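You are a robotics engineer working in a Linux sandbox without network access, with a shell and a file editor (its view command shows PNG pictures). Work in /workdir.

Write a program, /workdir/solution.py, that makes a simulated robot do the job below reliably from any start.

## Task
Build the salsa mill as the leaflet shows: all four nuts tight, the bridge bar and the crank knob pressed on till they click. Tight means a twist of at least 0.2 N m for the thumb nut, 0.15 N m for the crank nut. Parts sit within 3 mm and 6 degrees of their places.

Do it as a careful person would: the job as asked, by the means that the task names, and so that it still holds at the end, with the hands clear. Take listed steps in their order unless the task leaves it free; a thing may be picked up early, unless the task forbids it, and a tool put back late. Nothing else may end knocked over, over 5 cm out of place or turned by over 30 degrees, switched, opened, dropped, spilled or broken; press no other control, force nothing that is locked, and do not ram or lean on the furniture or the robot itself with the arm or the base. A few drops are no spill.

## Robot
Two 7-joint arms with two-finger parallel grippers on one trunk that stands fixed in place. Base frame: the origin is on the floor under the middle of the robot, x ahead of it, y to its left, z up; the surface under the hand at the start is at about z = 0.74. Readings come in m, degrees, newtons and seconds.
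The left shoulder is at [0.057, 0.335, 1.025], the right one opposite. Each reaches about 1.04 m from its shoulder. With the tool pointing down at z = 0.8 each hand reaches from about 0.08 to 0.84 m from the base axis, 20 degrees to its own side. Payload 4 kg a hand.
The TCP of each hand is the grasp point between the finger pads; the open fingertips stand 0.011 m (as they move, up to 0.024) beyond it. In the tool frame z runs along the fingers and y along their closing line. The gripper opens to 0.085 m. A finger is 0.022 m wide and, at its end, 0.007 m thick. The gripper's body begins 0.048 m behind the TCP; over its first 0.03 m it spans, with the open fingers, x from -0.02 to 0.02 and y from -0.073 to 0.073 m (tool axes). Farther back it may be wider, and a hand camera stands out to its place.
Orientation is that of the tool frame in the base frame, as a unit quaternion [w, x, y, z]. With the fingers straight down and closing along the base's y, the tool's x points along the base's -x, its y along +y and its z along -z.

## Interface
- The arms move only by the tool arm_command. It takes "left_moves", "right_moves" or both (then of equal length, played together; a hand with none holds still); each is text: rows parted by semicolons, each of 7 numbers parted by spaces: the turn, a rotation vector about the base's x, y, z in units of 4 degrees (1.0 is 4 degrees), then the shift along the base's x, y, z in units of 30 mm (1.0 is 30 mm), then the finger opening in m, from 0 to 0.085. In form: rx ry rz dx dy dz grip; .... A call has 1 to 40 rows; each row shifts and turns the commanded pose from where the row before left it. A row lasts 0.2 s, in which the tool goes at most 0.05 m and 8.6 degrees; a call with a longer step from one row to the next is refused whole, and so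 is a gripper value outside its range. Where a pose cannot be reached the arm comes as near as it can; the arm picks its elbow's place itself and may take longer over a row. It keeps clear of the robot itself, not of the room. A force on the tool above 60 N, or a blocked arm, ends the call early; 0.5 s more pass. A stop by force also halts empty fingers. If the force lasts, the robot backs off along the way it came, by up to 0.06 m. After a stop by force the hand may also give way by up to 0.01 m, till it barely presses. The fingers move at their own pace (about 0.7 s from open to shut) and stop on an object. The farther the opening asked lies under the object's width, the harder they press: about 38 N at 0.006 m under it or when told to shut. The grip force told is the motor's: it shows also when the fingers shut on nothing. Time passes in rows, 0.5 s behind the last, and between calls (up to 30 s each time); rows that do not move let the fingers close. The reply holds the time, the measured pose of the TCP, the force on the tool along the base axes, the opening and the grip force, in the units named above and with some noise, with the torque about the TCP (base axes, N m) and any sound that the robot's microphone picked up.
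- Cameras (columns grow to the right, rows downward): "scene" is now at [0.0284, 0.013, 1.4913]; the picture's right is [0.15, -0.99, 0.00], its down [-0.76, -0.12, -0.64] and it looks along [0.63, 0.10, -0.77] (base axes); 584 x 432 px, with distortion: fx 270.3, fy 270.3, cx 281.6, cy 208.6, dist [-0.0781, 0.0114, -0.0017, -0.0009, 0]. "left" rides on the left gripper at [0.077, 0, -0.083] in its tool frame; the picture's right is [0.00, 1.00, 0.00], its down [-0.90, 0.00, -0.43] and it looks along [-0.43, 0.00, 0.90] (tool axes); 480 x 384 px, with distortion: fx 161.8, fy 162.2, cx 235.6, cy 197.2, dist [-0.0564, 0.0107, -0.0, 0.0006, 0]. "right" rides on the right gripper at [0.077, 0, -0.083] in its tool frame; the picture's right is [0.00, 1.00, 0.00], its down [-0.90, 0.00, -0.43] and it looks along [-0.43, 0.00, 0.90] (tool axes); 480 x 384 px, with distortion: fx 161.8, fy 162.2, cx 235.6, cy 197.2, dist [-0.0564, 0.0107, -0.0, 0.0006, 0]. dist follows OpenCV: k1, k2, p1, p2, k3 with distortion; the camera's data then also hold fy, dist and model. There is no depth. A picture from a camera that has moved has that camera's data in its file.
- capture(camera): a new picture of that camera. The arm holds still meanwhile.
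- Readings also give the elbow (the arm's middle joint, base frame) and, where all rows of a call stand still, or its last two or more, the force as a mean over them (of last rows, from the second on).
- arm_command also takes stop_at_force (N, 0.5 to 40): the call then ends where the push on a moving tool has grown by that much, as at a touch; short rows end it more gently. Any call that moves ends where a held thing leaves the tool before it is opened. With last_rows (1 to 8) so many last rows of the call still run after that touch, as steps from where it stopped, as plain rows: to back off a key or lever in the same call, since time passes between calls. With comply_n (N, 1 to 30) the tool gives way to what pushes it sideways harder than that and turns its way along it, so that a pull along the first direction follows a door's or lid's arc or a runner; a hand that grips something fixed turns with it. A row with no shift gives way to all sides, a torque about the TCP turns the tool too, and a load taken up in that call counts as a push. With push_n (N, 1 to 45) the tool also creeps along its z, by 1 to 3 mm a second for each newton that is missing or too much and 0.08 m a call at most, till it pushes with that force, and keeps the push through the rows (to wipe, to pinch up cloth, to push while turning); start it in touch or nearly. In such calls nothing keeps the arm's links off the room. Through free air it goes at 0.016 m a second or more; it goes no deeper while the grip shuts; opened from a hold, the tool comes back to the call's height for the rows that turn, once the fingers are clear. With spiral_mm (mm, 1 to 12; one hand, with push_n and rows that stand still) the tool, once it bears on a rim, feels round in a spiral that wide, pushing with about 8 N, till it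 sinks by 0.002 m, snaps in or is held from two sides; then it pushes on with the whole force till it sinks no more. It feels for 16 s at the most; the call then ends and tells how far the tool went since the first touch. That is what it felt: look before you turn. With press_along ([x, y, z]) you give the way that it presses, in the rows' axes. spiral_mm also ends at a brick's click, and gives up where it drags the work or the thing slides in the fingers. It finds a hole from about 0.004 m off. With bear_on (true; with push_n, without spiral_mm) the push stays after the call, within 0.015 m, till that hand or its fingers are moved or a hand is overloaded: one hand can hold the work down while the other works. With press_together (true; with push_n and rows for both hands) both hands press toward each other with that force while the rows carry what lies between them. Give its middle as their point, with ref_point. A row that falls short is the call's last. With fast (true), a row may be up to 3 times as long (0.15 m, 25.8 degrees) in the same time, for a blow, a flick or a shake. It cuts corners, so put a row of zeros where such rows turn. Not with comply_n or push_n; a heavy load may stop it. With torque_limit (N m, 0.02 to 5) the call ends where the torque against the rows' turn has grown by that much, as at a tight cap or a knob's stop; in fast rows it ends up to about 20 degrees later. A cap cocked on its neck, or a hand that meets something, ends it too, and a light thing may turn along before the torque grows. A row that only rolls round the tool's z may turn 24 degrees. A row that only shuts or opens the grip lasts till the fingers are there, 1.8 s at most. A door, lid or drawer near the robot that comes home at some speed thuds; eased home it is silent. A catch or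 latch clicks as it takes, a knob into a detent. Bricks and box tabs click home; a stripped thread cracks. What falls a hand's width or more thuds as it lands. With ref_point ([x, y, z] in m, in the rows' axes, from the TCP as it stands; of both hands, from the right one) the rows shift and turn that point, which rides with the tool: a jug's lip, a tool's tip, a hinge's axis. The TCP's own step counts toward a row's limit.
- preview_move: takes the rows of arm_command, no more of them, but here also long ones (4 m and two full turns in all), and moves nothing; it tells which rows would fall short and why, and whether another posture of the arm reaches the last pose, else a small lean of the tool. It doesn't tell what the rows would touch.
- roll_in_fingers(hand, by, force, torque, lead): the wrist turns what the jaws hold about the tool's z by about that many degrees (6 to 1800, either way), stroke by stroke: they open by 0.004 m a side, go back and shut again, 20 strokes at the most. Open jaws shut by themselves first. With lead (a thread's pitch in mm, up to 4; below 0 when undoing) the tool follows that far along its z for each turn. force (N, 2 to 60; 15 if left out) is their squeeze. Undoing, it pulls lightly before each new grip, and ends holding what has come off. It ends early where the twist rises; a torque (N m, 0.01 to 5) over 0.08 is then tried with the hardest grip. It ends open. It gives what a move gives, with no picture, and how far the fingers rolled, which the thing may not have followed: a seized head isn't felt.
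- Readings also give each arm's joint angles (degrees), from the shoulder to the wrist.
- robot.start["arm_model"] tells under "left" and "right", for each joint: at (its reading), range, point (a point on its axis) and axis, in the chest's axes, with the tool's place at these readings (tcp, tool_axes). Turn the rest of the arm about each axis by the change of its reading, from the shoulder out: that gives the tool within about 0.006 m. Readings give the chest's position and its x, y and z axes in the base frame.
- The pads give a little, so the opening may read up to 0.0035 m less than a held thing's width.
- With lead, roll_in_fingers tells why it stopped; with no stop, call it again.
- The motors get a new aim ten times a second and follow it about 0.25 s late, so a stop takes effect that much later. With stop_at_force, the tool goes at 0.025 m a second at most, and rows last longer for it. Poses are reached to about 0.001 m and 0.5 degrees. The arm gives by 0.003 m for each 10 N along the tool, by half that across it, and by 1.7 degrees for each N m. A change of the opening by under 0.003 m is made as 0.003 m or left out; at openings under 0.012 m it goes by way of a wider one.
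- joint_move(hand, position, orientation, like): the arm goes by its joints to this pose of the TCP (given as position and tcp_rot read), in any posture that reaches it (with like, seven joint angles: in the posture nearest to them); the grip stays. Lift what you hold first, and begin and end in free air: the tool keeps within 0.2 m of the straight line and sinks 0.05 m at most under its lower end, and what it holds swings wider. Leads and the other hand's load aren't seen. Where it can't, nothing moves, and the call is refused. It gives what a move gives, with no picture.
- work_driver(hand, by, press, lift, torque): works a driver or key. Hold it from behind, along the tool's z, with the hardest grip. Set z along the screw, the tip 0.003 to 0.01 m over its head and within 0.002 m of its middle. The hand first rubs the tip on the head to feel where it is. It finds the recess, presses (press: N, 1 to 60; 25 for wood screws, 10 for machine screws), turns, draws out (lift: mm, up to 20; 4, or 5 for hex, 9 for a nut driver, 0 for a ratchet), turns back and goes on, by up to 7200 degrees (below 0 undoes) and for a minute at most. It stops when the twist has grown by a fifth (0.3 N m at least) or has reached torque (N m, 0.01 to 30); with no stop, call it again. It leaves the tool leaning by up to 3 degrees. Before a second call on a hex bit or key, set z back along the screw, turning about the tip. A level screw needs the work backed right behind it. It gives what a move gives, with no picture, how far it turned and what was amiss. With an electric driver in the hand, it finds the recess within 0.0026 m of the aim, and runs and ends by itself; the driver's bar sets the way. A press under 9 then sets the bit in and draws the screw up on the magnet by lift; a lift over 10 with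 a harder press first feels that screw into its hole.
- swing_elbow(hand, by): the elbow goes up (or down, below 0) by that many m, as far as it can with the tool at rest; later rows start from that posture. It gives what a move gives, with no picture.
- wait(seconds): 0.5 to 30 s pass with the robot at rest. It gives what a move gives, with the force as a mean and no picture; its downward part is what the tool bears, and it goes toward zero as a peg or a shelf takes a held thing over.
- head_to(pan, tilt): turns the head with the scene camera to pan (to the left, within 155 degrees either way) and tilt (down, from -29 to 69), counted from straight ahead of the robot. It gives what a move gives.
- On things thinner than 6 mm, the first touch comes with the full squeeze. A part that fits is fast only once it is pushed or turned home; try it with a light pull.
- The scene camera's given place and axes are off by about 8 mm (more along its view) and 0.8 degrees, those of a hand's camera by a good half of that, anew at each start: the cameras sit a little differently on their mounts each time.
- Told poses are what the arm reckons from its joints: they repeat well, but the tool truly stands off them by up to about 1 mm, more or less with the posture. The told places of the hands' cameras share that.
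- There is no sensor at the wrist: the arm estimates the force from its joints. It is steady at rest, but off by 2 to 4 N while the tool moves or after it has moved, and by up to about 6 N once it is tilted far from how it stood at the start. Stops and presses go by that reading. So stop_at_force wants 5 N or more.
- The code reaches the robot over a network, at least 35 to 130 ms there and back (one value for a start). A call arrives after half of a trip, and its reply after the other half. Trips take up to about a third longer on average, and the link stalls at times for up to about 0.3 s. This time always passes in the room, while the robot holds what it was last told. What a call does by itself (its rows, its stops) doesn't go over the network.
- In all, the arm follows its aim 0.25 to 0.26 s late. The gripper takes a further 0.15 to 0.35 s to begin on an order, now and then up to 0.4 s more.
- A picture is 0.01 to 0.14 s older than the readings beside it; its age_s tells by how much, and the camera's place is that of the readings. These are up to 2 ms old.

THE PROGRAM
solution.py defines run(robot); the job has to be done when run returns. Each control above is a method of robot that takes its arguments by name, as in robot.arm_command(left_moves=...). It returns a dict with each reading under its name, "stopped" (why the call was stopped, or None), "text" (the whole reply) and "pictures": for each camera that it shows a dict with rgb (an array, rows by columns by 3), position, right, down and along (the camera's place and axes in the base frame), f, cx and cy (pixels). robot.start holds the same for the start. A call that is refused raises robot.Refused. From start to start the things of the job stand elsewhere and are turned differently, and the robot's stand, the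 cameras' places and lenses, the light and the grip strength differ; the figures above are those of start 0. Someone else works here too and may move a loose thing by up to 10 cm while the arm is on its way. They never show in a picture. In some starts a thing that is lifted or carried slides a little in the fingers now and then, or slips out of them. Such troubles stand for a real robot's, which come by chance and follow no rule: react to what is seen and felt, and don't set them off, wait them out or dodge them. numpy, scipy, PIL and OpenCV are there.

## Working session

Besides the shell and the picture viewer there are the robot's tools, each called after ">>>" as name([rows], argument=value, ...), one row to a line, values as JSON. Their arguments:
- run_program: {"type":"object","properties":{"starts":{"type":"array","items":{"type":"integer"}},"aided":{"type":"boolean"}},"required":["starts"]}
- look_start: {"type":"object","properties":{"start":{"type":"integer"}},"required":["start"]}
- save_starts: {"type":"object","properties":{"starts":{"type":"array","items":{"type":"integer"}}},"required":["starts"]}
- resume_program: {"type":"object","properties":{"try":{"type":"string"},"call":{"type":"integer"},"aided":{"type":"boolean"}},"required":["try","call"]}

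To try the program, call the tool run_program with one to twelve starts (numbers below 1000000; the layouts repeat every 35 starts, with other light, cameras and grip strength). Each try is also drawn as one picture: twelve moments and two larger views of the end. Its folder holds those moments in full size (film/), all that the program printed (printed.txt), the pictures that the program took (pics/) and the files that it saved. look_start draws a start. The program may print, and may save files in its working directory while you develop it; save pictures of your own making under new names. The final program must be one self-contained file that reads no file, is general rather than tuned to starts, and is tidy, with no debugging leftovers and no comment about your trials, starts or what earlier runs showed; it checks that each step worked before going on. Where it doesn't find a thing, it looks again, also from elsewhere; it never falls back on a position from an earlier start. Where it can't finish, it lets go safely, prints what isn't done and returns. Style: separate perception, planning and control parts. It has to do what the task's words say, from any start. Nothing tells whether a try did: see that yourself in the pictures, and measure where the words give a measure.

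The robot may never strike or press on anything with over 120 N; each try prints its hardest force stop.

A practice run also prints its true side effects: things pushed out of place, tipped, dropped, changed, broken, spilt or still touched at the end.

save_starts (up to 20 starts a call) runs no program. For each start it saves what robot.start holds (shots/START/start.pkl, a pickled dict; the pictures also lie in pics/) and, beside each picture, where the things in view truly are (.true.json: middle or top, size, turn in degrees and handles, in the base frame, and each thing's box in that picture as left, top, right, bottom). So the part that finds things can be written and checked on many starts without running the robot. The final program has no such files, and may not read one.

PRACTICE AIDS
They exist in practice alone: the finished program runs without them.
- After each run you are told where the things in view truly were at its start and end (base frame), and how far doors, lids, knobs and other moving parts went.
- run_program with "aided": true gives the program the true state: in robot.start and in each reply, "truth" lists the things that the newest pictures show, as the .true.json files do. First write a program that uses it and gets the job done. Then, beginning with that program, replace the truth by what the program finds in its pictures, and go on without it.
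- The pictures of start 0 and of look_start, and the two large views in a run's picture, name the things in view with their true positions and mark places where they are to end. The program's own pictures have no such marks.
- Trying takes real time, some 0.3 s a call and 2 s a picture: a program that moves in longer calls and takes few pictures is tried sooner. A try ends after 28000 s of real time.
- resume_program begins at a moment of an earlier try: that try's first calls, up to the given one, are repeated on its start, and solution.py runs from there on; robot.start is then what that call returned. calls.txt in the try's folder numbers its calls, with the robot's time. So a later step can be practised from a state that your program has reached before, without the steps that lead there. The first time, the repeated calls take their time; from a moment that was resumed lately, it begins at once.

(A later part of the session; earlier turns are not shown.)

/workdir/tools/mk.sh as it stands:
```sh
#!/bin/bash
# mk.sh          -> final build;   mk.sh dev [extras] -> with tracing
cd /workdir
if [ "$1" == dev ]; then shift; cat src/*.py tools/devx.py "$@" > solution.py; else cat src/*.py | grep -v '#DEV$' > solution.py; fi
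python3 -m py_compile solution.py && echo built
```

```bash
cd /workdir; cat src/q_skills.py
```

```text
# ======================================================================================
# Control: skills
# ======================================================================================

# Poses for a view of one half of the table: x, y, z, yaw, lean ahead, lean outward.
SURVEY = [(0.45, 0.45, 0.97, 65, 0, 0), (0.62, 0.45, 0.97, 130, 10, 10), (0.68, 0.28, 0.97, 175, 25, 0),
          (0.55, 0.48, 0.96, 245, 5, 20), (0.40, 0.25, 0.96, 290, -10, 5), (0.55, 0.05, 0.94, 270, 10, -15),
          (0.66, 0.03, 0.95, 180, 30, -10), (0.56, 0.12, 0.94, 100, 5, 0), (0.44, 0.0, 0.95, 40, 0, -15)]
MOST_PRESS = 52
NUT_OPENING = 0.038
HOLDER_SLACK = 3  # by how much the crank swings between the fingers that straddle its pin


class Skills:
    """What the hands can do. One arm works at a time while the other waits at its side."""

    def __init__(self, link, scene):
        self.link, self.scene = link, scene
        self.arms = [Arm(link, "left"), Arm(link, "right")]
        self.planner = Planner(scene, self.arms)

    # ---- getting about ----

    def other(self, arm):
        return self.arms[arm is self.arms[0]]

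    def use(self, arm):
        self.park(self.other(arm))
        if arm.is_wound_up and not arm.load:
            self.park(arm)

    def park(self, arm):
        home = Pose([0.45, 0.56 * arm.side, 1.05], tool_rotation(180 * arm.side))
        if not arm.is_at(home, 0.05, 180):
            self.travel(arm, home)
        if arm.is_wound_up:
            arm.unwind(home)

    def travel(self, arm, target, opening=None):
        """Lifts the hand, takes it over all things and lets it down to a pose; near things it goes by touch."""
        opening = arm.asked if opening is None else opening
        for _ in range(3):
            way = self.planner.path(arm, target, opening)
            rise = way[0].p[2] - arm.pose.p[2]
            if rise > 0.012 and not arm.feel(arm.pose.raised(min(rise, 0.05)), force=20):
                continue
            arm.asked = opening
            drop = way[-1].p[2] - target.p[2]
            if not arm.move(*way, target.raised(min(drop, 0.05) if drop > 0.012 else 0)):
                self.regain_posture(arm, way[-1])
            elif drop > 0.012 and not arm.feel(target, force=15):
                break
            if arm.is_at(target, 0.008):
                return
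        raise Setback(f"the {arm.name} hand did not get to where it was sent")

    def regain_posture(self, arm, target):
        """Gets an arm that fell short on its way over to the target by its joints, well above all things."""
        high = max(self.planner.room().tops[:160].max() + 0.07, arm.pose.p[2]) if not arm.is_at(target, 0.03, 15) else None
        note("regain", arm.name, high)  #DEV
        if high:
            arm.move(arm.pose.raised(min(high, 1.08) - arm.pose.p[2]))
            arm.unwind(target.raised(max(min(high, 1.08) - target.p[2], 0)))

    def close_in(self, arm, tool):
        """Advances the open hand along its axis to a pose, by touch."""
        for back in (0.02, 0.008, 0):
            if not arm.feel(backed_off(tool, back)) and not arm.is_at(backed_off(tool, back), 2.5 * MM):
                self.withdraw(arm)
                raise Setback(f"something is in the {arm.name} hand's way")

    def withdraw(self, arm, opening=None):
        if opening is not None:
            arm.grip(opening)
        arm.feel(backed_off(arm.pose), force=20)

    # ---- looking ----

    def survey(self, arm):
        """Views of the half of the table on an arm's side."""
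        self.use(arm)
        room, views = self.planner.room(), []
        for x, y, z, yaw, ahead, outward in SURVEY:
            lean = lean_toward(X_AXIS, ahead) + lean_toward(Y_AXIS * arm.side, outward)
            tool = Pose([x, 0.05 + y * arm.side, z], tool_rotation(yaw * arm.side, lean))
            tool = tool.raised(max(room.lift_needed(tool, arm.body(FULL_OPENING)), 0))
            if arm.reach.posture(tool)[0] < arm.reach.longest:
                self.travel(arm, tool, FULL_OPENING)
                views.append(arm.look())
        return views

    def look_at(self, point, distance, count=2, arm=None):
        arm = arm or self.planner.nearest_arm(point)
        self.use(arm)
        views = []
        for tool in self.planner.viewpoints(arm, point, distance, count):
            self.travel(arm, tool, None if arm.load else FULL_OPENING)
            views.append(arm.look())
        if not views:
            raise Setback("no hand can get a view of the place")
        return views

    # ---- taking and setting down ----

    def take_hold(self, plan):
        """Looks once more from just short of the grasp, closes in and shuts the fingers."""
        arm, thing, grasp = plan.arm, plan.thing, plan.grasp
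        self.travel(arm, backed_off(plan.start @ grasp.tool), plan.opening)
        self.scene.shift(thing, plan.start)
        if not self.scene.is_still_there(thing, arm.look()):
            raise Setback(f"the {thing.kind.name} is no longer where it was")
        self.planner.failed.append(plan)
        self.close_in(arm, thing.pose @ grasp.tool)
        arm.grip(0)
        if not max(grasp.width - 4.5 * MM, MM) < arm.opening < grasp.width + 3 * MM:
            self.withdraw(arm, max(plan.opening, arm.opening + 4 * MM))
            raise Setback(f"the fingers did not close on the {thing.kind.name} as planned")
        self.planner.failed.remove(plan)

    def pick(self, plan):
        arm, thing = plan.arm, plan.thing
        self.take_hold(plan)
        arm.load = Load(thing, arm.pose, plan.grasp)
        if not arm.feel(arm.pose.raised(PICK_LIFT), force=20):
            self.planner.failed.append(plan)
            arm.feel(plan.start @ plan.grasp.tool)
            self.withdraw(arm, plan.opening)
            raise Setback(f"the {thing.kind.name} does not come away freely")
        arm.load.measure(arm.look(), self.scene.besides(thing))

    def hover(self, arm, seat):
        """Brings a load over its seat and looks at both; returns the pose that the load is to have."""
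        load, room = arm.load, self.planner.room(arm.load.thing)
        for _ in range(4):
            ways = itertools.chain(*(self.planner.transfers(load.thing, seat, squeeze, room, (arm, load.grasp))
                                     for squeeze in SQUEEZES))
            plan = next(ways, None)
            if plan is None:
                raise Setback(f"the {load.thing.kind.name} cannot be set down the way it lies in the fingers")
            self.travel(arm, plan.key_poses()[3])
            view = arm.look()
            if not load.measure(view, self.scene.besides(load.thing)) and seat.host:
                continue
            if seat.host and not self.scene.follow_seat(seat.host, [view]):
                self.find_mill(arm)
                continue
            goal = seat.goal(plan.offset)
            if arm.is_at((goal @ load.grasp.tool).raised(seat.engage + HOVER), 0.01, 6):
                return goal
        raise Setback(f"the {load.thing.kind.name} does not keep still in the fingers")

    def lower(self, arm, seat, goal):
        """Lets a load down onto its seat by touch; tells whether it went deep enough."""
        load, tool = arm.load, goal @ arm.load.grasp.tool
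        for height in (0.011, 0.004):
            arm.feel(tool.raised(seat.engage + height))
        touched = not arm.feel(tool.raised(seat.engage + 2 * MM), tool.raised(-2.5 * MM), force=10, step=4 * MM)
        note("lowered", touched, mm(arm.pose.p - tool.p, 1))  #DEV
        if not (touched and seat.host and arm.pose.p[2] - tool.p[2] > seat.slack):
            return True
        arm.search_hole(3 * MM)
        note("spiral", mm(arm.pose.p - tool.p, 1))  #DEV
        load.measure(arm.look(), self.scene.besides(load.thing))
        return load.thing.pose.p[2] - goal.p[2] <= seat.slack and angle_between(load.thing.pose.axis, goal.axis) < 15

    def set_down(self, arm, seat):
        thing = arm.load.thing
        for _ in range(3):
            clicks = self.link.clicks
            goal = self.hover(arm, seat)
            if self.lower(arm, seat, goal):
                self.withdraw(arm, release_opening(arm.opening))
                thing.pose, thing.clicked = goal, self.link.clicks > clicks
                return
            self.look_over(seat.host, arm)
        raise Setback(f"the {thing.kind.name} does not go onto its seat")

    def carry_out(self, plans):
        """Makes the first of these moves that the robot itself finds to be within its reach."""
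        for plan in itertools.islice(plans, 12):
            self.use(plan.arm)
            note("plan", plan.thing.kind.name, plan.arm.name, "seat" if plan.seat.host else "aside", round(plan.cost, 1), "lean", [round(angle_between(p.axis, -UP)) for p in plan.key_poses()[1::3]], "open", mm(plan.opening))  #DEV
            if plan.arm.can_follow(plan.key_poses()):
                self.pick(plan)
                self.set_down(plan.arm, plan.seat)
                self.planner.put_aside += [] if plan.seat.host else [plan.thing]
                return
            self.planner.failed.append(plan)
        raise Setback("no grasp is within reach")

    def empty_hands(self):
        """Puts whatever the hands hold on free ground."""
        for arm in self.arms:
            if arm.load:
                self.set_down(arm, self.planner.seat_for_load(arm))

    def find_mill(self, arm=None):
        if not self.scene.find_mill(self.look_at(self.scene.base.pose.p + UP * 0.04, 0.14, 3, arm)):
            raise Setback("the base is not to be seen")

    def look_over(self, part, arm=None):
        """Takes a fresh look at a part of the mill; returns the views."""
        for _ in range(2):
            views = self.look_at(part.pose.apply(UP * part.kind.shape.cloud[:, 2].max()), 0.08, arm=arm)
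            if self.scene.follow_seat(part, views):
                return views
            self.find_mill(arm)
        raise Setback(f"the {part.kind.name} is not to be seen on the mill")

    # ---- work on the mill ----

    def drag(self, base, shift):
        """Slides the base over the table by the rod that leads the way."""
        seat = Seat(None, [base.pose.shifted(shift)])
        ways = self.planner.transfers(base, seat)
        plan = next((way for way in ways if base.pose.R @ way.grasp.pinched @ unit(shift) > 0.035), None)
        if plan is None:
            raise Setback("no rod of the base is within reach")
        self.use(plan.arm)
        note("drag", plan.arm.name, round(plan.cost, 1), mm(shift))  #DEV
        self.take_hold(plan)
        before = plan.arm.pose
        plan.arm.feel(before.shifted(shift), force=25)
        self.scene.shift(base, base.pose.shifted((plan.arm.pose.p - before.p) * [1, 1, 0]))
        self.withdraw(plan.arm, 0.03)

    def upright_hand(self, point, opening, own, arms=None, yaws=None):
        """Brings a hand upright over a point; returns its arm and the pose that has its fingertips there."""
        for _, arm, tool in self.planner.upright_tools(point, opening, own, arms, yaws)[:6]:
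            self.use(arm)
            if arm.can_follow([backed_off(tool), tool]):
                self.travel(arm, backed_off(tool), opening)
                return arm, tool
        raise Setback(f"no hand can reach the {own.kind.name} from above")

    def press(self, thing, spot):
        """Presses on a spot of a thing with the shut fingertips, ever harder till it clicks."""
        arm, tool = self.upright_hand(thing.pose.apply(np.array(spot) * MM), 0, thing)
        clicks = self.link.clicks
        arm.feel(tool.raised(0.015))
        unloaded = arm.force[2]
        arm.feel(tool.raised(-6 * MM), force=10, step=3 * MM)
        for _ in range(20):
            if self.link.clicks > clicks or arm.force[2] - unloaded > MOST_PRESS or arm.pose.p[2] < tool.p[2] - 0.01:
                break
            arm.move(arm.pose.raised(-1.5 * MM))
        thing.clicked = self.link.clicks > clicks
        arm.move(arm.pose.raised(0.05), step=0.015)

    def swing_crank(self, crank, knob, yaw):
        """Turns the crank toward a yaw by closing the fingers loosely round its knob."""
        goal = upright(crank.pose.p, crank.pose.yaw + np.clip(wrap(yaw - crank.pose.yaw), -12, 12))
        arm, tool = self.upright_hand(goal.apply(np.array([64, 0, 34]) * MM), 0.07, knob, yaws=(goal.yaw, goal.yaw + 180))
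        self.close_in(arm, tool)
        arm.grip(0.029)
        self.scene.shift(crank, crank.pose.turned(turn(UP, goal.yaw - crank.pose.yaw)))
        self.withdraw(arm, 0.05)

    def draw(self, bar, crank, shift):
        """Takes the bar by the half that the crank leaves free and moves it a little way sideways."""
        point = bar.pose.p - heading(bar.pose.yaw) * np.copysign(0.04, bar.pose.R[:, 0] @ crank.pose.R[:, 0])
        arm, tool = self.upright_hand(point + UP * 2.5 * MM, 0.036, bar, yaws=(bar.pose.yaw, bar.pose.yaw + 180))
        self.close_in(arm, tool)
        arm.grip(0)
        arm.feel(arm.pose.shifted(shift), force=10)
        self.scene.shift(bar.host, bar.host.pose.shifted(shift))
        self.withdraw(arm, 0.036)

    def reseat_crank(self, arm, holder, angle):
        """Slackens the crank nut, turns the crank on its square and runs the nut back down.

        The hand bears on the nut all the while, so that friction keeps the shaft from turning along.
        """
        arm.grip(0)
        arm.roll_bearing(60, 20, bear_on=True)
        holder.move(holder.pose.turned(turn(UP, angle + HOLDER_SLACK), arm.pose.p))
        arm.roll_bearing(-85, 20, torque_limit=0.12)
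        arm.grip(NUT_OPENING)

    def screw_down(self, arm, tool, pitch, torque):
        """Turns the nut at this pose of the hand till it is tight; tells whether it is."""
        stops = 0
        for _ in range(8):
            rolled, reason = arm.twist(720, pitch, torque)
            stops = stops + 1 if "rose to the torque" in reason else 0
            if stops and rolled < 90 or "nothing" in reason:
                break
            arm.feel(tool)
        return stops > 0
```

```bash
cd /workdir; cat src/p_arm.py
```

```text
# ======================================================================================
# Control: one arm
# ======================================================================================

class Setback(Exception):
    """A step did not go as planned; the job may look again and retry."""


class Dropped(Setback):
    """A thing has slipped out of the fingers."""

    def __init__(self, thing):
        super().__init__(f"the {thing.kind.name} slipped out of the fingers")
        self.thing = thing


class Link:
    """The connection to the robot; keeps its latest readings and counts the clicks that it has heard."""

    def __init__(self, robot):
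        self.robot, self.readings, self.clicks = robot, robot.start, 0

    def call(self, name, **arguments):
        try:
            reply = getattr(self.robot, name)(**arguments)
        except self.robot.Refused as refusal:
            raise Setback(f"{name} was refused: {refusal}") from refusal
        if "left_position" in reply:
            self.readings = reply
        sounds = [line for line in reply.get("text", "").splitlines() if line.startswith("heard")]
        self.clicks += any("snap" in line or "click" in line for line in sounds)
        return reply


class Arm:
    """One arm with its gripper and camera. Each move starts from the measured pose, and so makes up for the last."""

    MOST_ROWS = 40

    def __init__(self, link, name):
        self.link, self.name, self.side = link, name, 1 if name == "left" else -1
        start = link.robot.start
        self.reach = Reach(start["arm_model"][name], Pose(start["chest position"], np.array(start["chest axes"]).T))
        self.camera, self.load = Camera(), None
        self.asked = min(self.opening, FULL_OPENING)

    def reading(self, key):
        return self.link.readings[f"{self.name}_{key}"]

    @property
    def pose(self):
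        w, x, y, z = self.reading("tcp_rot")
        return Pose(self.reading("position"), Rotation.from_quat([x, y, z, w]).as_matrix())

    @property
    def opening(self):
        return self.reading("gripper_width")

    @property
    def force(self):
        return np.array(self.reading("wrist_force"))

    @property
    def roll(self):
        return self.reading("joint angles")[6] * self.reach.roll_sense

    @property
    def is_wound_up(self):
        """Whether the shoulder's joints have wandered so far that the first one may soon meet its end."""
        _, forward, twist = self.reading("joint angles")[:3]
        return forward < 0 or abs(twist) > 75

    def is_at(self, pose, distance=4 * MM, angle=3):
        return norm(self.pose.p - pose.p) < distance and turn_between(self.pose, pose) < angle

    def body(self, opening):
        """Points on the hand, as it is and at another opening, and on its load, in the tool's frame."""
        parts = [hand_at(width).skin[::3] for width in (self.opening, self.opening if self.load else opening)]
        return np.vstack(parts + ([self.load.hold.apply(self.load.thing.kind.shape.cloud[::3])] if self.load else []))

    def rows(self, poses):
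        rows = []
        for before, after in zip(poses, poses[1:]):
            numbers = [*np.degrees(rotvec_of(after.R @ before.R.T)) / 4, *(after.p - before.p) / 0.03, self.asked]
            rows.append(" ".join(f"{number:.5f}" for number in numbers))
        return {f"{self.name}_moves": "; ".join(rows)}

    def play(self, poses, **options):
        """Runs through dense poses; tells whether they ran to their end."""
        poses = [self.pose, *poses]
        for first in range(0, len(poses) - 1, self.MOST_ROWS):
            reply = self.link.call("arm_command", **self.rows(poses[first:first + self.MOST_ROWS + 1]), **options)
            if self.load:
                load = self.load
                load.thing.pose = self.pose @ load.hold
                if "left the tool" in reply["text"] or self.opening < MM:
                    self.load = None
                    raise Dropped(load.thing)
            if reply["stopped"] or "out of reach" in reply["text"]:
                return False
        return True

    def move(self, *waypoints, step=0.04, **options):
        poses = self.reach.route(self.pose, self.roll, waypoints, step, 7.5)
        return self.play(poses + poses[-1:], **options)

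    def feel(self, *waypoints, force=12, step=5 * MM):
        """A slow move that ends at a touch; tells whether it ran to its end."""
        return self.move(*waypoints, step=step, stop_at_force=force)

    def unwind(self, tool):
        """Goes by the joints to a pose in free air, into the posture with the elbow up; stays if there is no way."""
        x, y, z, w = Rotation.from_matrix(tool.R).as_quat()
        inward = -self.side * azimuth(tool.p - self.reach.shoulder)
        like = [inward, 25, 0, 80, 0, 75, self.reach.posture(tool)[4] * self.reach.roll_sense]
        with contextlib.suppress(Setback):
            self.link.call("joint_move", hand=self.name, position=tool.p.tolist(), orientation=[w, x, y, z], like=like)
        note("unwind", self.name, self.reading("joint angles"))  #DEV

    def can_follow(self, waypoints):
        poses = self.reach.route(self.pose, self.roll, waypoints, 0.15, 40)
        try:
            return "every row is in reach" in self.link.call("preview_move", **self.rows([self.pose, *poses]))["text"]
        except Setback:
            return True

    def grip(self, opening):
        if opening:
            self.load = None
        self.asked = float(np.clip(opening, 0, FULL_OPENING))
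        self.play([self.pose])

    def search_hole(self, radius):
        """Bears down lightly and feels round in a spiral till the load sinks."""
        self.play([self.pose] * 3, push_n=10, spiral_mm=radius / MM, press_along=[0, 0, -1])

    def roll_bearing(self, angle, force, **options):
        """Turns the hand about the upright through its TCP while it bears down."""
        start = self.pose
        poses = [start.turned(turn(UP, angle * share)) for share in np.r_[np.zeros(4), np.linspace(0, 1, 13)]]
        self.play(poses, push_n=force, **options)

    def twist(self, angle, pitch, torque):
        """Turns what lies between the jaws; returns by how much, and why it stopped if it did."""
        reply = self.link.call("roll_in_fingers", hand=self.name, by=angle, lead=np.copysign(pitch / MM, angle),
                               torque=torque)
        self.asked = float(np.clip(self.opening, 0, FULL_OPENING))
        return reply.get("fingers rolled", 0), reply["stopped"] or ""

    def look(self):
        self.link.call("wait", seconds=0.5)
        picture = self.link.call("capture", camera=self.name)["pictures"][self.name]
        return View(picture, self.camera, self.reading("position"), self.opening)
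```

```bash
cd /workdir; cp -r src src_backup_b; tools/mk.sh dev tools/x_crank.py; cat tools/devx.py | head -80
```

```text
built


# ---- development only ----
import pickle, os, time
np.set_printoptions(precision=4, suppress=True, linewidth=170)
_call = Link.call
_N = [0, time.time()]
def _logged(self, name, **kw):
    r = _call(self, name, **kw)
    _N[0] += 1
    if r.get('truth'): self.truth = r['truth']
    with open('trace.txt', 'a') as f:
        if name == 'preview_move':
            if 'every row is in reach' not in r['text']: print(f"#{_N[0]} preview", r['text'][:400].replace('\n', ' | '), file=f)
        elif name != 'capture':
            h = 'left' if 'left_moves' in kw or kw.get('hand') == 'left' else 'right' if 'right_moves' in kw or 'hand' in kw else getattr(self, 'h', 'left')
            self.h = h
            extra = [l for l in r['text'].split('\n') if not l.startswith(('left_', 'right_', 't:', 'chest', 'head', 'left joints allow', 'right joints allow'))]
            opts = ' '.join(f'{k[:4]}={v}' for k, v in kw.items() if not k.endswith('_moves') and k != 'hand')
            n = kw.get(h + '_moves', '').count(';') + 1
            print(f"#{_N[0]} t={r['t']:.0f} {h[0]} {name[:4]}{n} {opts} p={mm(r[h+'_position'], 1)} F={r[h+'_wrist_force']} Tz={r[h+'_torque'][2]} w={r[h+'_gripper_width']*1e3:.1f} q={[round(x) for x in r[h+'_joint angles']]}", extra or '', file=f)
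        else:
            print(f"#{_N[0]} pic {kw['camera'][0]}", file=f)
    if name == 'capture':
        h = kw['camera']; os.makedirs('v', exist_ok=True); a = getattr(self, 'arms', {}).get(h)
        pickle.dump({'pic': r['pictures'][h], 'tcp': self.readings.get(h+'_position'), 'w': self.readings.get(h+'_gripper_width'), 'hand': h,
                     'mount': a and (a.camera.mount.p, a.camera.mount.R), 'grey': a and a.camera.grey, 'truth': r.get('truth'),
                     'things': [(t.kind.name, t.pose.p, t.pose.R, t.host and _S[0].things.index(t.host)) for t in _S[0].things],
                     'bounds': (_S[0].low, _S[0].high),
                     'load': a and a.load and (_S[0].things.index(a.load.thing), a.load.hold.p, a.load.hold.R, a.load.pinched, a.load.width)}, open(f'v/{_N[0]:04d}.pkl', 'wb'))
    return r
Link.call = _logged
_init = Arm.__init__
def _init2(self, link, name, *a):
    _init(self, link, name, *a); link.arms = {**getattr(link, 'arms', {}), name: self}
Arm.__init__ = _init2
_S = []
_sinit = Scene.__init__
def _sinit2(self): _sinit(self); _S.append(self)
Scene.__init__ = _sinit2
def mm(v, d=0): return '(' + ' '.join(f'{x*1e3:.{d}f}' for x in np.ravel(v)) + ')'
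def note(*a):
    with open('trace.txt', 'a') as f: print(f'== #{_N[0]} [{time.time()-_N[1]:.0f}/{time.process_time():.0f}]', *[str(x).replace('np.float64', '') for x in a], file=f)
```

>>> run_program(starts=[12,18,11,13,2], aided=true)

```text
start 12: the program ran to its end; ended at 2444 s after 926 calls; force stops 0; side effects: none; picture: runs/021_start12/film.png
truly, at the start (base frame, m): mill base middle [0.728, 0.103, 0.814], turned -90.0 degrees; catch bowl middle [0.512, 0.164, 0.769], turned -122.0 degrees; mill leg middle [0.78, 0.265, 0.802], turned -90.0 degrees; mill leg middle [0.72, 0.265, 0.802], turned -90.0 degrees; mill leg middle [0.66, 0.265, 0.802], turned -90.0 degrees; carrier ring middle [0.712, 0.44, 0.772], turned -90.0 degrees; hopper middle [0.763, -0.153, 0.789], turned -98.0 degrees; sieve disc middle [0.626, -0.086, 0.765], turned -98.0 degrees; paddle rotor middle [0.63, -0.408, 0.783], turned 161.0 degrees; coil spring middle [0.681, -0.328, 0.763], turned 114.0 degrees; crank arm middle [0.509, -0.264, 0.78], turned -98.0 degrees; thumb nut middle [0.482, 0.571, 0.748], turned 78.0 degrees; thumb nut middle [0.559, 0.401, 0.76], turned -37.0 degrees; thumb nut middle [0.721, 0.326, 0.76], turned 167.0 degrees; bridge bar middle [0.529, -0.112, 0.768], turned -98.0 degrees; crank nut middle [0.796, -0.363, 0.76], turned 106.0 degrees
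truly, at the end (base frame, m): mill base middle [0.573, 0.065, 0.814], turned -133.0 degrees; catch bowl middle [0.574, 0.064, 0.789], turned -121.0 degrees; mill leg middle [0.496, 0.041, 0.81], turned -118.0 degrees; mill leg middle [0.591, 0.143, 0.81], turned -102.0 degrees; carrier ring middle [0.562, 0.061, 0.868], turned 107.0 degrees; hopper middle [0.573, 0.066, 0.885], turned -73.0 degrees; sieve disc middle [0.574, 0.067, 0.865], turned -79.0 degrees; paddle rotor middle [0.574, 0.068, 0.898], turned -81.0 degrees; coil spring middle [0.574, 0.068, 0.896], turned 167.0 degrees; crank arm middle [0.507, -0.276, 0.78], turned -96.0 degrees; thumb nut middle [0.631, 0.01, 0.876], turned 7.0 degrees; thumb nut middle [0.496, 0.041, 0.876], turned -120.0 degrees; thumb nut middle [0.591, 0.143, 0.876], turned 118.0 degrees; bridge bar middle [0.68, -0.129, 0.756], turned -30.0 degrees; crank nut middle [0.797, -0.366, 0.76], turned 109.0 degrees; crank knob middle [0.606, -0.245, 0.765], turned -33.0 degrees
put the bar in its place: the bar does not go onto its seat.
put the bar in its place: no grasp is within reach.
put the bar in its place: the bar does not go onto its seat.
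put the bar in its place: no grasp is within reach.
Not done: could not put the bar in its place; the leaflet's later steps are left undone.

start 18: the program ran to its end; ended at 2591 s after 911 calls; force stops 0; side effects: none; picture: runs/021_start18/film.png
truly, at the start (base frame, m): mill base middle [0.612, -0.002, 0.814], turned 176.0 degrees; catch bowl middle [0.476, 0.227, 0.781], turned 177.0 degrees; mill leg middle [0.762, 0.203, 0.802], turned -91.0 degrees; mill leg middle [0.702, 0.203, 0.802], turned -91.0 degrees; mill leg middle [0.642, 0.204, 0.802], turned -91.0 degrees; carrier ring middle [0.695, 0.378, 0.772], turned -91.0 degrees; hopper middle [0.722, -0.28, 0.789], turned -90.0 degrees; sieve disc middle [0.543, -0.192, 0.765], turned -90.0 degrees; paddle rotor middle [0.712, -0.461, 0.792], turned -65.0 degrees; coil spring middle [0.59, -0.48, 0.751], turned -105.0 degrees; crank arm middle [0.45, -0.384, 0.78], turned -90.0 degrees; thumb nut middle [0.523, 0.502, 0.748], turned 163.0 degrees; thumb nut middle [0.692, 0.244, 0.76], turned 106.0 degrees; thumb nut middle [0.471, 0.041, 0.748], turned -159.0 degrees; bridge bar middle [0.45, -0.23, 0.768], turned -90.0 degrees; crank nut middle [0.403, -0.405, 0.748], turned -163.0 degrees
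truly, at the end (base frame, m): mill base middle [0.565, 0.019, 0.814], turned -177.0 degrees; catch bowl middle [0.565, 0.018, 0.789], turned 165.0 degrees; mill leg middle [0.632, 0.061, 0.81], turned -103.0 degrees; mill leg middle [0.568, -0.06, 0.81], turned -117.0 degrees; mill leg middle [0.494, 0.056, 0.81], turned -118.0 degrees; carrier ring middle [0.575, 0.025, 0.868], turned -58.0 degrees; hopper middle [0.566, 0.02, 0.885], turned -58.0 degrees; sieve disc middle [0.565, 0.021, 0.865], turned -71.0 degrees; paddle rotor middle [0.565, 0.02, 0.898], turned -61.0 degrees; crank arm middle [0.582, -0.007, 0.936], turned -60.0 degrees; thumb nut middle [0.632, 0.062, 0.876], turned 98.0 degrees; thumb nut middle [0.569, -0.061, 0.876], turned 50.0 degrees; thumb nut middle [0.494, 0.056, 0.876], turned 163.0 degrees; bridge bar middle [0.566, 0.02, 0.912], turned -58.0 degrees; crank nut middle [0.566, 0.02, 0.939], turned -92.0 degrees; crank knob middle [0.598, -0.035, 0.952], turned -89.0 degrees
The salsa mill is built.

start 11: the program ran to its end; ended at 3746 s after 1396 calls; force stops 0; side effects: none; picture: runs/021_start11/film.png
truly, at the start (base frame, m): mill base middle [0.544, 0.101, 0.814], turned -89.0 degrees; catch bowl middle [0.348, 0.243, 0.781], turned 49.0 degrees; mill leg middle [0.636, 0.272, 0.802], turned -85.0 degrees; mill leg middle [0.576, 0.267, 0.802], turned -85.0 degrees; mill leg middle [0.516, 0.262, 0.802], turned -85.0 degrees; carrier ring middle [0.553, 0.441, 0.772], turned -85.0 degrees; hopper middle [0.614, -0.101, 0.789], turned -5.0 degrees; sieve disc middle [0.438, -0.093, 0.765], turned -91.0 degrees; paddle rotor middle [0.431, -0.285, 0.795], turned 26.0 degrees; coil spring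 middle [0.435, -0.343, 0.763], turned 162.0 degrees; crank arm middle [0.34, -0.282, 0.78], turned -91.0 degrees; thumb nut middle [0.306, 0.45, 0.753], turned 75.0 degrees; thumb nut middle [0.418, 0.495, 0.76], turned 50.0 degrees; thumb nut middle [0.311, 0.375, 0.751], turned 41.0 degrees; bridge bar middle [0.344, -0.128, 0.768], turned -91.0 degrees; crank nut middle [0.502, -0.359, 0.752], turned -172.0 degrees
truly, at the end (base frame, m): mill base middle [0.545, 0.101, 0.814], turned -89.0 degrees; catch bowl middle [0.545, 0.101, 0.789], turned 34.0 degrees; mill leg middle [0.625, 0.102, 0.81], turned -106.0 degrees; mill leg middle [0.505, 0.031, 0.81], turned -120.0 degrees; mill leg middle [0.504, 0.169, 0.81], turned -90.0 degrees; carrier ring middle [0.556, 0.101, 0.868], turned -89.0 degrees; hopper middle [0.544, 0.101, 0.885], turned 91.0 degrees; sieve disc middle [0.545, 0.102, 0.865], turned -78.0 degrees; paddle rotor middle [0.545, 0.101, 0.898], turned 83.0 degrees; crank arm middle [0.545, 0.068, 0.936], turned -91.0 degrees; thumb nut middle [0.505, 0.031, 0.876], turned 111.0 degrees; thumb nut middle [0.625, 0.102, 0.876], turned -33.0 degrees; thumb nut middle [0.504, 0.17, 0.876], turned -100.0 degrees; bridge bar middle [0.544, 0.101, 0.912], turned -89.0 degrees; crank nut middle [0.546, 0.1, 0.939], turned -83.0 degrees; crank knob middle [0.545, 0.036, 0.951], turned -28.0 degrees
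put the hopper in its place: the hopper is no longer where it was.
put the sieve in its place: the sieve slipped out of the fingers.
put the crank nut in its place: no grasp is within reach.
The salsa mill is built.

start 13: the program ran to its end; ended at 3414 s after 1260 calls; force stops 0; side effects: none; picture: runs/021_start13/film.png
truly, at the start (base frame, m): mill base middle [0.701, 0.04, 0.814], turned -91.0 degrees; catch bowl middle [0.543, 0.29, 0.781], turned -106.0 degrees; mill leg middle [0.811, 0.213, 0.802], turned -98.0 degrees; mill leg middle [0.751, 0.222, 0.802], turned -98.0 degrees; mill leg middle [0.692, 0.23, 0.802], turned -98.0 degrees; carrier ring middle [0.768, 0.396, 0.772], turned -98.0 degrees; hopper middle [0.737, -0.19, 0.789], turned -90.0 degrees; sieve disc middle [0.489, 0.079, 0.753], turned 149.0 degrees; paddle rotor middle [0.763, -0.339, 0.795], turned -155.0 degrees; coil spring middle [0.449, -0.259, 0.751], turned 74.0 degrees; crank arm middle [0.5, -0.334, 0.78], turned -90.0 degrees; thumb nut middle [0.651, 0.394, 0.76], turned 0.0 degrees; thumb nut middle [0.642, 0.536, 0.753], turned 11.0 degrees; thumb nut middle [0.593, 0.37, 0.76], turned 175.0 degrees; bridge bar middle [0.5, -0.18, 0.768], turned -90.0 degrees; crank knob middle [0.781, -0.422, 0.753], turned -18.0 degrees
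truly, at the end (base frame, m): mill base middle [0.566, 0.066, 0.814], turned -43.0 degrees; catch bowl middle [0.565, 0.065, 0.789], turned -134.0 degrees; mill leg middle [0.589, -0.011, 0.81], turned -119.0 degrees; mill leg middle [0.487, 0.085, 0.81], turned -119.0 degrees; carrier ring middle [0.554, 0.069, 0.868], turned 77.0 degrees; hopper middle [0.564, 0.068, 0.885], turned -103.0 degrees; sieve disc middle [0.564, 0.066, 0.865], turned 148.0 degrees; paddle rotor middle [0.564, 0.068, 0.898], turned -112.0 degrees; coil spring middle [0.563, 0.068, 0.896], turned -9.0 degrees; crank arm middle [0.571, 0.1, 0.936], turned 76.0 degrees; thumb nut middle [0.488, 0.084, 0.876], turned -74.0 degrees; thumb nut middle [0.589, -0.011, 0.876], turned 69.0 degrees; thumb nut middle [0.62, 0.124, 0.876], turned 95.0 degrees; bridge bar middle [0.564, 0.068, 0.912], turned -104.0 degrees; crank nut middle [0.563, 0.069, 0.939], turned -91.0 degrees; crank knob middle [0.579, 0.131, 0.951], turned -32.0 degrees
put the thumb nut in its place: the thumb nut slipped out of the fingers.
tighten the crank nut: something is in the right hand's way.
The salsa mill is built.

start 2: the program ran to its end; ended at 2813 s after 962 calls; force stops 0; side effects: none; picture: runs/021_start2/film.png
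truly, at the start (base frame, m): mill base middle [0.442, 0.092, 0.814], turned 84.0 degrees; catch bowl middle [0.399, 0.36, 0.781], turned -91.0 degrees; mill leg middle [0.685, 0.277, 0.802], turned -98.0 degrees; mill leg middle [0.626, 0.285, 0.802], turned -98.0 degrees; mill leg middle [0.566, 0.293, 0.802], turned -98.0 degrees; carrier ring middle [0.641, 0.46, 0.772], turned -98.0 degrees; hopper middle [0.647, -0.035, 0.785], turned 96.0 degrees; sieve disc middle [0.46, -0.374, 0.763], turned 93.0 degrees; paddle rotor middle [0.542, -0.255, 0.795], turned -176.0 degrees; coil spring middle [0.734, -0.315, 0.751], turned -171.0 degrees; crank arm middle [0.385, -0.301, 0.78], turned -91.0 degrees; thumb nut middle [0.358, 0.523, 0.748], turned 93.0 degrees; thumb nut middle [0.546, 0.593, 0.748], turned 131.0 degrees; thumb nut middle [0.505, 0.444, 0.76], turned 129.0 degrees; bridge bar middle [0.389, -0.147, 0.768], turned -91.0 degrees; crank nut middle [0.495, -0.1, 0.76], turned 122.0 degrees
truly, at the end (base frame, m): mill base middle [0.443, 0.092, 0.814], turned 84.0 degrees; catch bowl middle [0.443, 0.092, 0.789], turned -127.0 degrees; mill leg middle [0.474, 0.019, 0.81], turned -127.0 degrees; mill leg middle [0.362, 0.101, 0.81], turned -126.0 degrees; carrier ring middle [0.431, 0.092, 0.868], turned 83.0 degrees; hopper middle [0.442, 0.092, 0.885], turned 83.0 degrees; sieve disc middle [0.441, 0.091, 0.865], turned 177.0 degrees; paddle rotor middle [0.442, 0.092, 0.898], turned -99.0 degrees; coil spring middle [0.442, 0.091, 0.896], turned -135.0 degrees; crank arm middle [0.445, 0.124, 0.936], turned 82.0 degrees; thumb nut middle [0.474, 0.018, 0.876], turned 15.0 degrees; thumb nut middle [0.49, 0.156, 0.876], turned 43.0 degrees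; thumb nut middle [0.363, 0.101, 0.876], turned 38.0 degrees; bridge bar middle [0.442, 0.092, 0.912], turned -97.0 degrees; crank nut middle [0.441, 0.092, 0.939], turned -4.0 degrees; crank knob middle [0.45, 0.156, 0.952], turned -38.0 degrees
The salsa mill is built.
```

```bash
cd /workdir; grep ' X ' runs/021_*/trace.txt | sed 's/runs.021_//; s/.trace.txt//' | cut -c1-150
```

```text
start11:== #861 [3966/137] X true c-3 r-11 rel8 n-41 f20
start11:== #861 [3966/137] X skew 8.6
start11:== #882 [4080/138] X reseat -8.6 c-2 r-10 rel8 n-41 f20 -> c-8 r-16 rel8 n-9 f20
start11:== #895 [4174/140] X true c-9 r-17 rel8 n-13 f20
start11:== #895 [4174/140] X skew 7.6
start11:== #916 [4296/140] X reseat -7.6 c-7 r-14 rel7 n-14 f20 -> c-10 r-18 rel8 n-13 f20
start11:== #929 [4409/142] X true c-13 r-21 rel8 n-14 f20
start11:== #929 [4409/142] X skew 8.6
start11:== #950 [4522/143] X reseat -8.6 c-13 r-21 rel8 n-13 f19 -> c-18 r-26 rel8 n-12 f20
start11:== #963 [4665/144] X true c-20 r-27 rel7 n-21 f20
start11:== #963 [4665/144] X skew 8.4
start11:== #993 [5282/147] X true c-20 r-27 rel7 n-21 f20
start11:== #993 [5282/147] X spoilt skew 8.3
start11:== #1014 [5399/148] X reseat -8.3 c-20 r-27 rel7 n-20 f20 -> c-24 r-32 rel8 n34 f20
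start11:== #1027 [5523/150] X true c-25 r-32 rel7 n25 f20
start11:== #1027 [5523/150] X skew 8.3
start11:== #1048 [5636/151] X reseat -8.3 c-25 r-32 rel7 n24 f20 -> c-29 r-37 rel8 n74 f20
start11:== #1061 [5740/153] X true c-29 r-37 rel8 n6 f20
start11:== #1061 [5740/153] X skew 7.8
start11:== #1082 [5874/154] X reseat -7.8 c-30 r-38 rel8 n6 f20 -> c-34 r-41 rel7 n48 f20
start11:== #1095 [6001/155] X true c-36 r-43 rel7 n26 f20
start11:== #1095 [6001/155] X skew 7.7
start11:== #1124 [6558/158] X true c-36 r-44 rel8 n-29 f20
start11:== #1124 [6558/158] X spoilt skew 8.6
start11:== #1145 [6669/159] X reseat -8.6 c-38 r-46 rel8 n-29 f20 -> c-41 r-49 rel8 n24 f20
start11:== #1158 [6759/161] X true c-43 r-51 rel8 n15 f20
start11:== #1158 [6759/161] X skew 8.0
start11:== #1179 [6866/162] X reseat -8.0 c-43 r-51 rel8 n15 f19 -> c-46 r-53 rel7 n54 f20
start11:== #1192 [6974/164] X true c-48 r-55 rel7 n28 f20
start11:== #1192 [6974/164] X skew 7.5
start11:== #1213 [7063/165] X reseat -7.5 c-47 r-54 rel7 n28 f20 -> c-52 r-58 rel6 n28 f20
start11:== #1226 [7153/166] X true c-53 r-60 rel7 n15 f20
start11:== #1226 [7153/166] X skew 7.6
start13:== #869 [3973/102] X true c-8 r-15 rel7 n-71 f20
start13:== #869 [3973/102] X skew 7.3
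start13:== #890 [4073/103] X reseat -7.3 c-8 r-15 rel7 n-71 f20 -> c-12 r-12 rel0 n-23 f20
start13:== #903 [4174/105] X true c-12 r-13 rel1 n-55 f20
start13:== #903 [4174/105] X skew 1.3
start13:== #933 [4707/108] X true c-10 r-16 rel6 n-62 f20
start13:== #933 [4707/108] X spoilt skew 7.1
start13:== #954 [4825/109] X reseat -7.1 c-11 r-17 rel6 n-62 f20 -> c-14 r-17 rel3 n-38 f20
start13:== #967 [4929/110] X true c-14 r-17 rel3 n-59 f20
start13:== #967 [4929/110] X skew 2.4
start13:== #1013 [5548/114] X true c-15 r-23 rel8 n-144 f20
start13:== #1013 [5548/114] X spoilt skew 8.6
start13:== #1034 [5635/115] X reseat -8.6 c-14 r-22 rel8 n-144 f20 -> c-19 r-27 rel8 n-146 f20
start13:== #1047 [5739/117] X true c-24 r-31 rel7 n-157 f20
start13:== #1047 [5739/117] X skew 8.0
start13:== #1068 [5853/118] X reseat -8.0 c-25 r-32 rel7 n-157 f19 -> c-27 r-34 rel7 n-109 f20
start13:== #1081 [5997/119] X true c-29 r-36 rel7 n-146 f20
start13:== #1081 [5997/119] X skew 7.8
start13:== #1102 [6140/120] X reseat -7.8 c-30 r-38 rel8 n-145 f19 -> c-27 r-34 rel7 n-145 f20
start13:== #1115 [6212/122] X true c-30 r-37 rel7 n-159 f20
start13:== #1115 [6212/122] X skew 6.7
start18:== #777 [3668/88] X true c-1 r-1 rel0 n-35 f20
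start18:== #777 [3668/88] X skew 0.9
start18:== #806 [4199/91] X true c-4 r-5 rel1 n-30 f20
start18:== #806 [4199/91] X spoilt skew 0.8
start18:== #835 [4644/94] X true c-12 r-12 rel0 n-31 f21
start18:== #835 [4644/94] X spoilt skew 0.6
start2:== #702 [3630/81] X true c-8 r-15 rel7 n42 f20
start2:== #702 [3630/81] X skew 7.5
start2:== #723 [3728/82] X reseat -7.5 c-7 r-14 rel7 n42 f20 -> c-11 r-10 rel-1 n95 f21
start2:== #736 [3840/83] X true c-12 r-20 rel8 n60 f20
start2:== #736 [3840/83] X skew 3.0
start2:== #765 [4290/86] X true c-11 r-18 rel7 n43 f20
start2:== #765 [4290/86] X spoilt skew 9.0
start2:== #786 [4379/87] X reseat -9.0 c-10 r-18 rel8 n43 f20 -> c-16 r-17 rel1 n71 f20
start2:== #799 [4470/89] X true c-16 r-17 rel1 n54 f20
start2:== #799 [4470/89] X skew 2.8
start2:== #828 [4899/91] X true c-15 r-23 rel8 n43 f20
start2:== #828 [4899/91] X spoilt skew 7.8
start2:== #849 [5008/92] X reseat -7.8 c-14 r-21 rel7 n43 f20 -> c-18 r-19 rel1 n60 f20
start2:== #864 [5227/94] X true c-22 r-23 rel1 n-85 f20
start2:== #864 [5227/94] X skew 0.4
```

```bash
cd /workdir; grep '^==' runs/021_start12/trace.txt | sed -n '/inspected bar/,$p' | cut -c1-170 | head -70
```

```text
== #655 [2457/82] inspected bar (522 -111 760) off (-51.6 -176.4 -148.4) 10.1 52.2
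== #655 [2459/84] plan bar right seat 1.7 lean [12, 15] open (40)
== #659 [2463/84] still there bar 0.7 (0.0 3.4 -0.1) 2.4
== #666 [2473/84] in hand bar 0.68 6 (-0.4 0.2 0.3) [-3.5 -1.6  0.1]
== #670 [2482/85] in hand bar 0.62 6 (0.1 0.2 -0.1) [-1.4 -0.1 -0.1]
== #670 [2482/85]   mill 0.65 (0.1 0.0 -0.0) -0.1 (572.4 65.1 740.3)
== #670 [2482/85]   part hopper 0.66 (-0.1 -0.5 0.0) 0.0 0.0
== #670 [2482/85]   part rotor 0.0 (0.0 0.0 0.0) 0.0 0.0
== #673 [2490/85] lowered True (0.3 -0.3 27.0)
== #674 [2577/85] spiral (2.5 0.1 26.3)
== #676 [2583/85] in hand bar 0.65 6 (0.2 0.2 2.0) [ 0.3 -6.4 -0.4]
== #683 [2601/86]   mill 0.44 (-0.1 0.9 0.4) 0.4 (572.4 66.0 740.6)
== #683 [2601/86]   part hopper 0.62 (-0.1 0.8 0.0) -0.1 0.0
== #683 [2602/86]   part rotor 0.17 (-0.1 -0.3 -0.0) 24.4 0.0
== #686 [2610/86] in hand bar 0.67 6 (0.2 -0.5 0.3) [ 0.5 -0.7 -0.1]
== #686 [2610/87]   mill 0.68 (-0.3 -0.3 -0.3) -0.3 (572.1 65.8 740.4)
== #686 [2610/87]   part hopper 0.65 (-0.0 -0.0 0.0) -0.1 0.0
== #686 [2610/87]   part rotor 0.0 (0.0 0.0 0.0) 0.0 0.0
== #689 [2619/87] lowered True (1.0 0.1 31.7)
== #690 [2705/87] spiral (0.8 1.1 31.5)
== #692 [2713/87] in hand bar 0.68 6 (0.3 -0.7 0.3) [-0.8 -0.5 -0. ]
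== #699 [2730/88]   mill 0.48 (0.2 -0.2 0.2) 0.4 (572.3 65.6 740.5)
== #699 [2730/88]   part hopper 0.62 (-0.1 0.4 0.0) -0.1 0.0
== #699 [2730/88]   part rotor 0.17 (0.5 -0.7 0.0) 23.5 0.0
== #702 [2736/88] in hand bar 0.72 6 (-0.2 0.5 -0.2) [-0.5  0.4  0.1]
== #702 [2736/88]   mill 0.67 (0.2 0.0 -0.2) 0.2 (572.4 65.6 740.3)
== #702 [2736/89]   part hopper 0.69 (-0.2 0.6 0.0) 0.4 0.0
== #702 [2737/89]   part rotor 0.0 (0.0 0.0 0.0) 0.0 0.0
== #705 [2746/89] lowered True (0.6 0.5 31.6)
== #706 [2828/89] spiral (0.1 -0.8 31.9)
== #708 [2833/89] in hand bar 0.73 6 (-0.0 0.4 -0.5) [0.1 0.5 0.1]
== #715 [2850/89]   mill 0.49 (0.0 -0.5 0.1) -0.3 (572.5 65.2 740.4)
== #715 [2850/89]   part hopper 0.59 (0.1 0.1 0.0) -0.4 0.0
== #715 [2850/90]   part rotor 0.15 (-0.4 0.1 -0.0) -3.2 0.0
== #715 [2850/90] SETBACK the bar does not go onto its seat
== #718 [2858/90] in hand bar 0.71 6 (-0.3 0.3 0.8) [-1.7 -0.7  0.2]
== #721 [2863/90] lowered False (0.4 -0.2 -2.0)
== #730 [2875/90] find bar 1 [(0.61, '(670 -123 755)', 5)] 1
== #730 [2875/90] inspected bar (670 -123 751) off (96.9 -189.9 -157.4) 5.1 60.83
== #730 [2884/100] plan bar right seat 10.6 lean [5, 0] open (35)
== #734 [2895/100] still there bar 0.71 (1.3 -1.0 -1.4) 1.5
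== #741 [2907/100] in hand bar 0.68 6 (-0.1 -0.1 -2.2) [-0.4 -4.7  0.1]
== #744 [2915/101] in hand bar 0.71 6 (-0.1 0.2 0.4) [-0.4  0.9  0. ]
== #744 [2915/101]   mill 0.73 (0.1 0.2 0.2) 0.4 (572.6 65.3 740.5)
== #744 [2915/101]   part hopper 0.77 (0.0 0.0 0.0) -0.0 0.0
== #744 [2915/101]   part rotor 0.0 (0.0 0.0 0.0) 0.0 0.0
== #747 [2923/101] lowered True (0.4 0.4 29.4)
== #748 [2991/101] spiral (-1.3 -0.4 29.3)
== #750 [2996/101] in hand bar 0.74 6 (-0.2 0.5 0.7) [ 0.3 -1.1 -0. ]
== #757 [3011/102]   mill 0.54 (-0.2 -0.3 0.2) -0.2 (572.4 65.0 740.7)
== #757 [3012/102]   part hopper 0.63 (0.1 -0.0 0.0) -0.3 0.0
== #757 [3012/102]   part rotor 0.31 (-1.3 0.2 0.0) -4.5 0.0
== #760 [3020/102] in hand bar 0.74 6 (-0.1 0.5 0.1) [ 0.5 -0.1  0. ]
== #760 [3020/103]   mill 0.73 (0.0 0.5 -0.2) 0.2 (572.4 65.5 740.5)
== #760 [3020/103]   part hopper 0.76 (0.0 0.0 0.0) -0.0 0.0
== #760 [3020/103]   part rotor 0.0 (0.0 0.0 0.0) 0.0 0.0
== #763 [3028/103] lowered True (0.8 -0.1 30.8)
== #764 [3100/103] spiral (-0.8 0.4 30.6)
== #766 [3105/103] in hand bar 0.74 6 (0.2 -0.6 0.3) [ 0.2 -0.2  0. ]
== #773 [3121/103]   mill 0.55 (0.0 -0.4 -0.1) -0.2 (572.5 65.1 740.3)
== #773 [3121/104]   part hopper 0.62 (0.1 0.0 0.0) -0.1 0.0
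== #773 [3121/104]   part rotor 0.25 (-1.3 0.0 0.0) -4.2 0.0
== #776 [3130/104] in hand bar 0.71 6 (-0.1 0.3 -0.0) [ 0.6 -0.4 -0. ]
== #776 [3130/104]   mill 0.74 (-0.3 0.0 0.2) 0.1 (572.2 65.1 740.6)
== #776 [3130/104]   part hopper 0.77 (-0.0 0.1 0.0) 0.0 0.0
== #776 [3130/104]   part rotor 0.0 (0.0 0.0 0.0) 0.0 0.0
== #779 [3138/104] lowered True (0.4 0.4 30.8)
== #780 [3220/104] spiral (-1.6 -1.7 30.8)
== #782 [3227/105] in hand bar 0.73 6 (-0.1 0.3 0.4) [ 0.1 -0.3  0. ]
== #789 [3244/105]   mill 0.55 (0.0 -0.2 -0.0) -0.1 (572.2 64.9 740.5)
```

```bash
cd /workdir; rm -f view/m.png; head -30 tools/ov.py; ls runs/021_start12/v | sed -n '/06[3-9]/p' | tr '\n' ' '; grep '^==' runs/021_start12/trace.txt | sed -n '/inspected rotor/,/inspected bar/p' | cut -c1-170 | head -60
```

```text
import sys; sys.path.insert(0,'/workdir/tools')
from lab import *
import argparse
a=argparse.ArgumentParser(); a.add_argument('run'); a.add_argument('n',nargs='+',type=int); a.add_argument('-k',default='base'); a.add_argument('-c',type=int,default=3); a.add_argument('-s',type=int,default=460); a.add_argument('-p',type=float,default=1.12); a.add_argument('-r',action='store_true'); a.add_argument('-g',type=float,default=1.15)
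a=a.parse_args()
if os.path.exists('/workdir/view/m.png'): os.remove('/workdir/view/m.png')
ims=[]
for n in a.n:
    v,S,L=LS(a.run,n)
    c=[t for t in S.things if t.kind.name==a.k] or S.things
    t=L.thing if L and L.thing in c else min(c,key=lambda t:norm(t.middle-v.tool.p))
    items=[(t.kind.shape,t.pose)]+[(o.kind.shape,o.pose) for o in S.things if o is not t and o.near(t,0.02) and o.kind in PARTS]
    if a.r: ims.append(overlay(v,items,a.s,a.p,a.g,draw=False))
    ims.append(overlay(v,items,a.s,a.p,a.g))
show(ims,a.c)
0063.pkl 0066.pkl 0630.pkl 0633.pkl 0643.pkl 0646.pkl 0652.pkl 0655.pkl 0659.pkl 0666.pkl 0670.pkl 0676.pkl 0680.pkl 0683.pkl 0686.pkl 0692.pkl 0696.pkl 0699.pkl == #582 [2315/77] inspected rotor (630 -408 740) off (56.2 -472.7 -115.2) 0.0 136.0
== #582 [2315/78] plan rotor right seat 0.8 lean [0, 0] open (26)
== #587 [2321/78] still there rotor 0.75 (-0.2 0.3 0.1) 0.4
== #594 [2330/78] in hand rotor 0.73 6 (-0.1 0.4 -0.9) [-0.5  0.3 -0.4]
== #598 [2341/78] in hand rotor 0.77 6 (-0.0 0.0 -0.0) [0.1 0.  0.6]
== #598 [2341/78]   mill 0.64 (0.1 0.0 -0.1) 0.4 (572.4 64.9 740.4)
== #598 [2341/78]   part sieve 0.67 (-0.0 -0.2 0.0) 0.0 0.0
== #601 [2348/78] lowered False (-0.3 -0.1 -1.0)
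== #611 [2368/79]   mill 0.73 (-0.1 -0.0 0.1) -0.3 (572.3 64.9 740.5)
== #611 [2368/79]   part sieve 0.78 (0.2 0.3 0.0) -0.0 0.0
== #611 [2368/79] sits rotor 0.74 (0.1 -0.2 -0.8) 0.4 [(0.74, '(0 -0 -1)'), (0.74, '(0 -0 -1)'), (0.44, '(3 -1 12)')]
== #611 [2368/79] inspected rotor (574 65 855) off (0.1 -0.2 -0.8) 0.4 0.17
== #619 [2383/79] find spring 1 [(0.72, '(681 -336 763)', 0)] 1
== #619 [2383/79] inspected spring (681 -336 752) off (106.8 -400.6 -133.7) 0.0 118.47
== #619 [2384/80] plan spring right seat 0.7 lean [0, 0] open (34)
== #623 [2388/80] still there spring 0.71 (-0.4 0.7 -0.6) 0.5
== #630 [2398/80] in hand spring 0.74 6 (-0.1 -0.4 0.6) [-0.2 -8.5 -0. ]
== #633 [2405/81] in hand spring 0.69 6 (0.2 -0.2 -0.9) [-2.3 -0.  -0. ]
== #633 [2406/81]   mill 0.71 (0.3 0.3 -0.0) 0.2 (572.6 65.1 740.4)
== #633 [2406/81]   part rotor 0.72 (0.3 -0.1 -0.0) 0.0 0.0
== #636 [2422/81] lowered False (0.2 -0.6 -0.9)
== #646 [2441/82]   mill 0.69 (-0.3 0.0 -0.2) -0.2 (572.3 65.1 740.3)
== #646 [2442/82]   part rotor 0.7 (0.5 0.2 -0.0) -0.9 0.0
== #646 [2442/82] sits spring 0.69 (0.1 0.2 1.7) 2.3 [(0.71, '(0 0 2)'), (0.66, '(1 0 4)'), (0.5, '(-2 -0 19)')]
== #646 [2442/82] inspected spring (575 65 887) off (0.1 0.2 1.7) 2.3 0.37
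== #655 [2457/82] find bar 1 [(0.69, '(522 -111 764)', 10)] 1
== #655 [2457/82] inspected bar (522 -111 760) off (-51.6 -176.4 -148.4) 10.1 52.2
```

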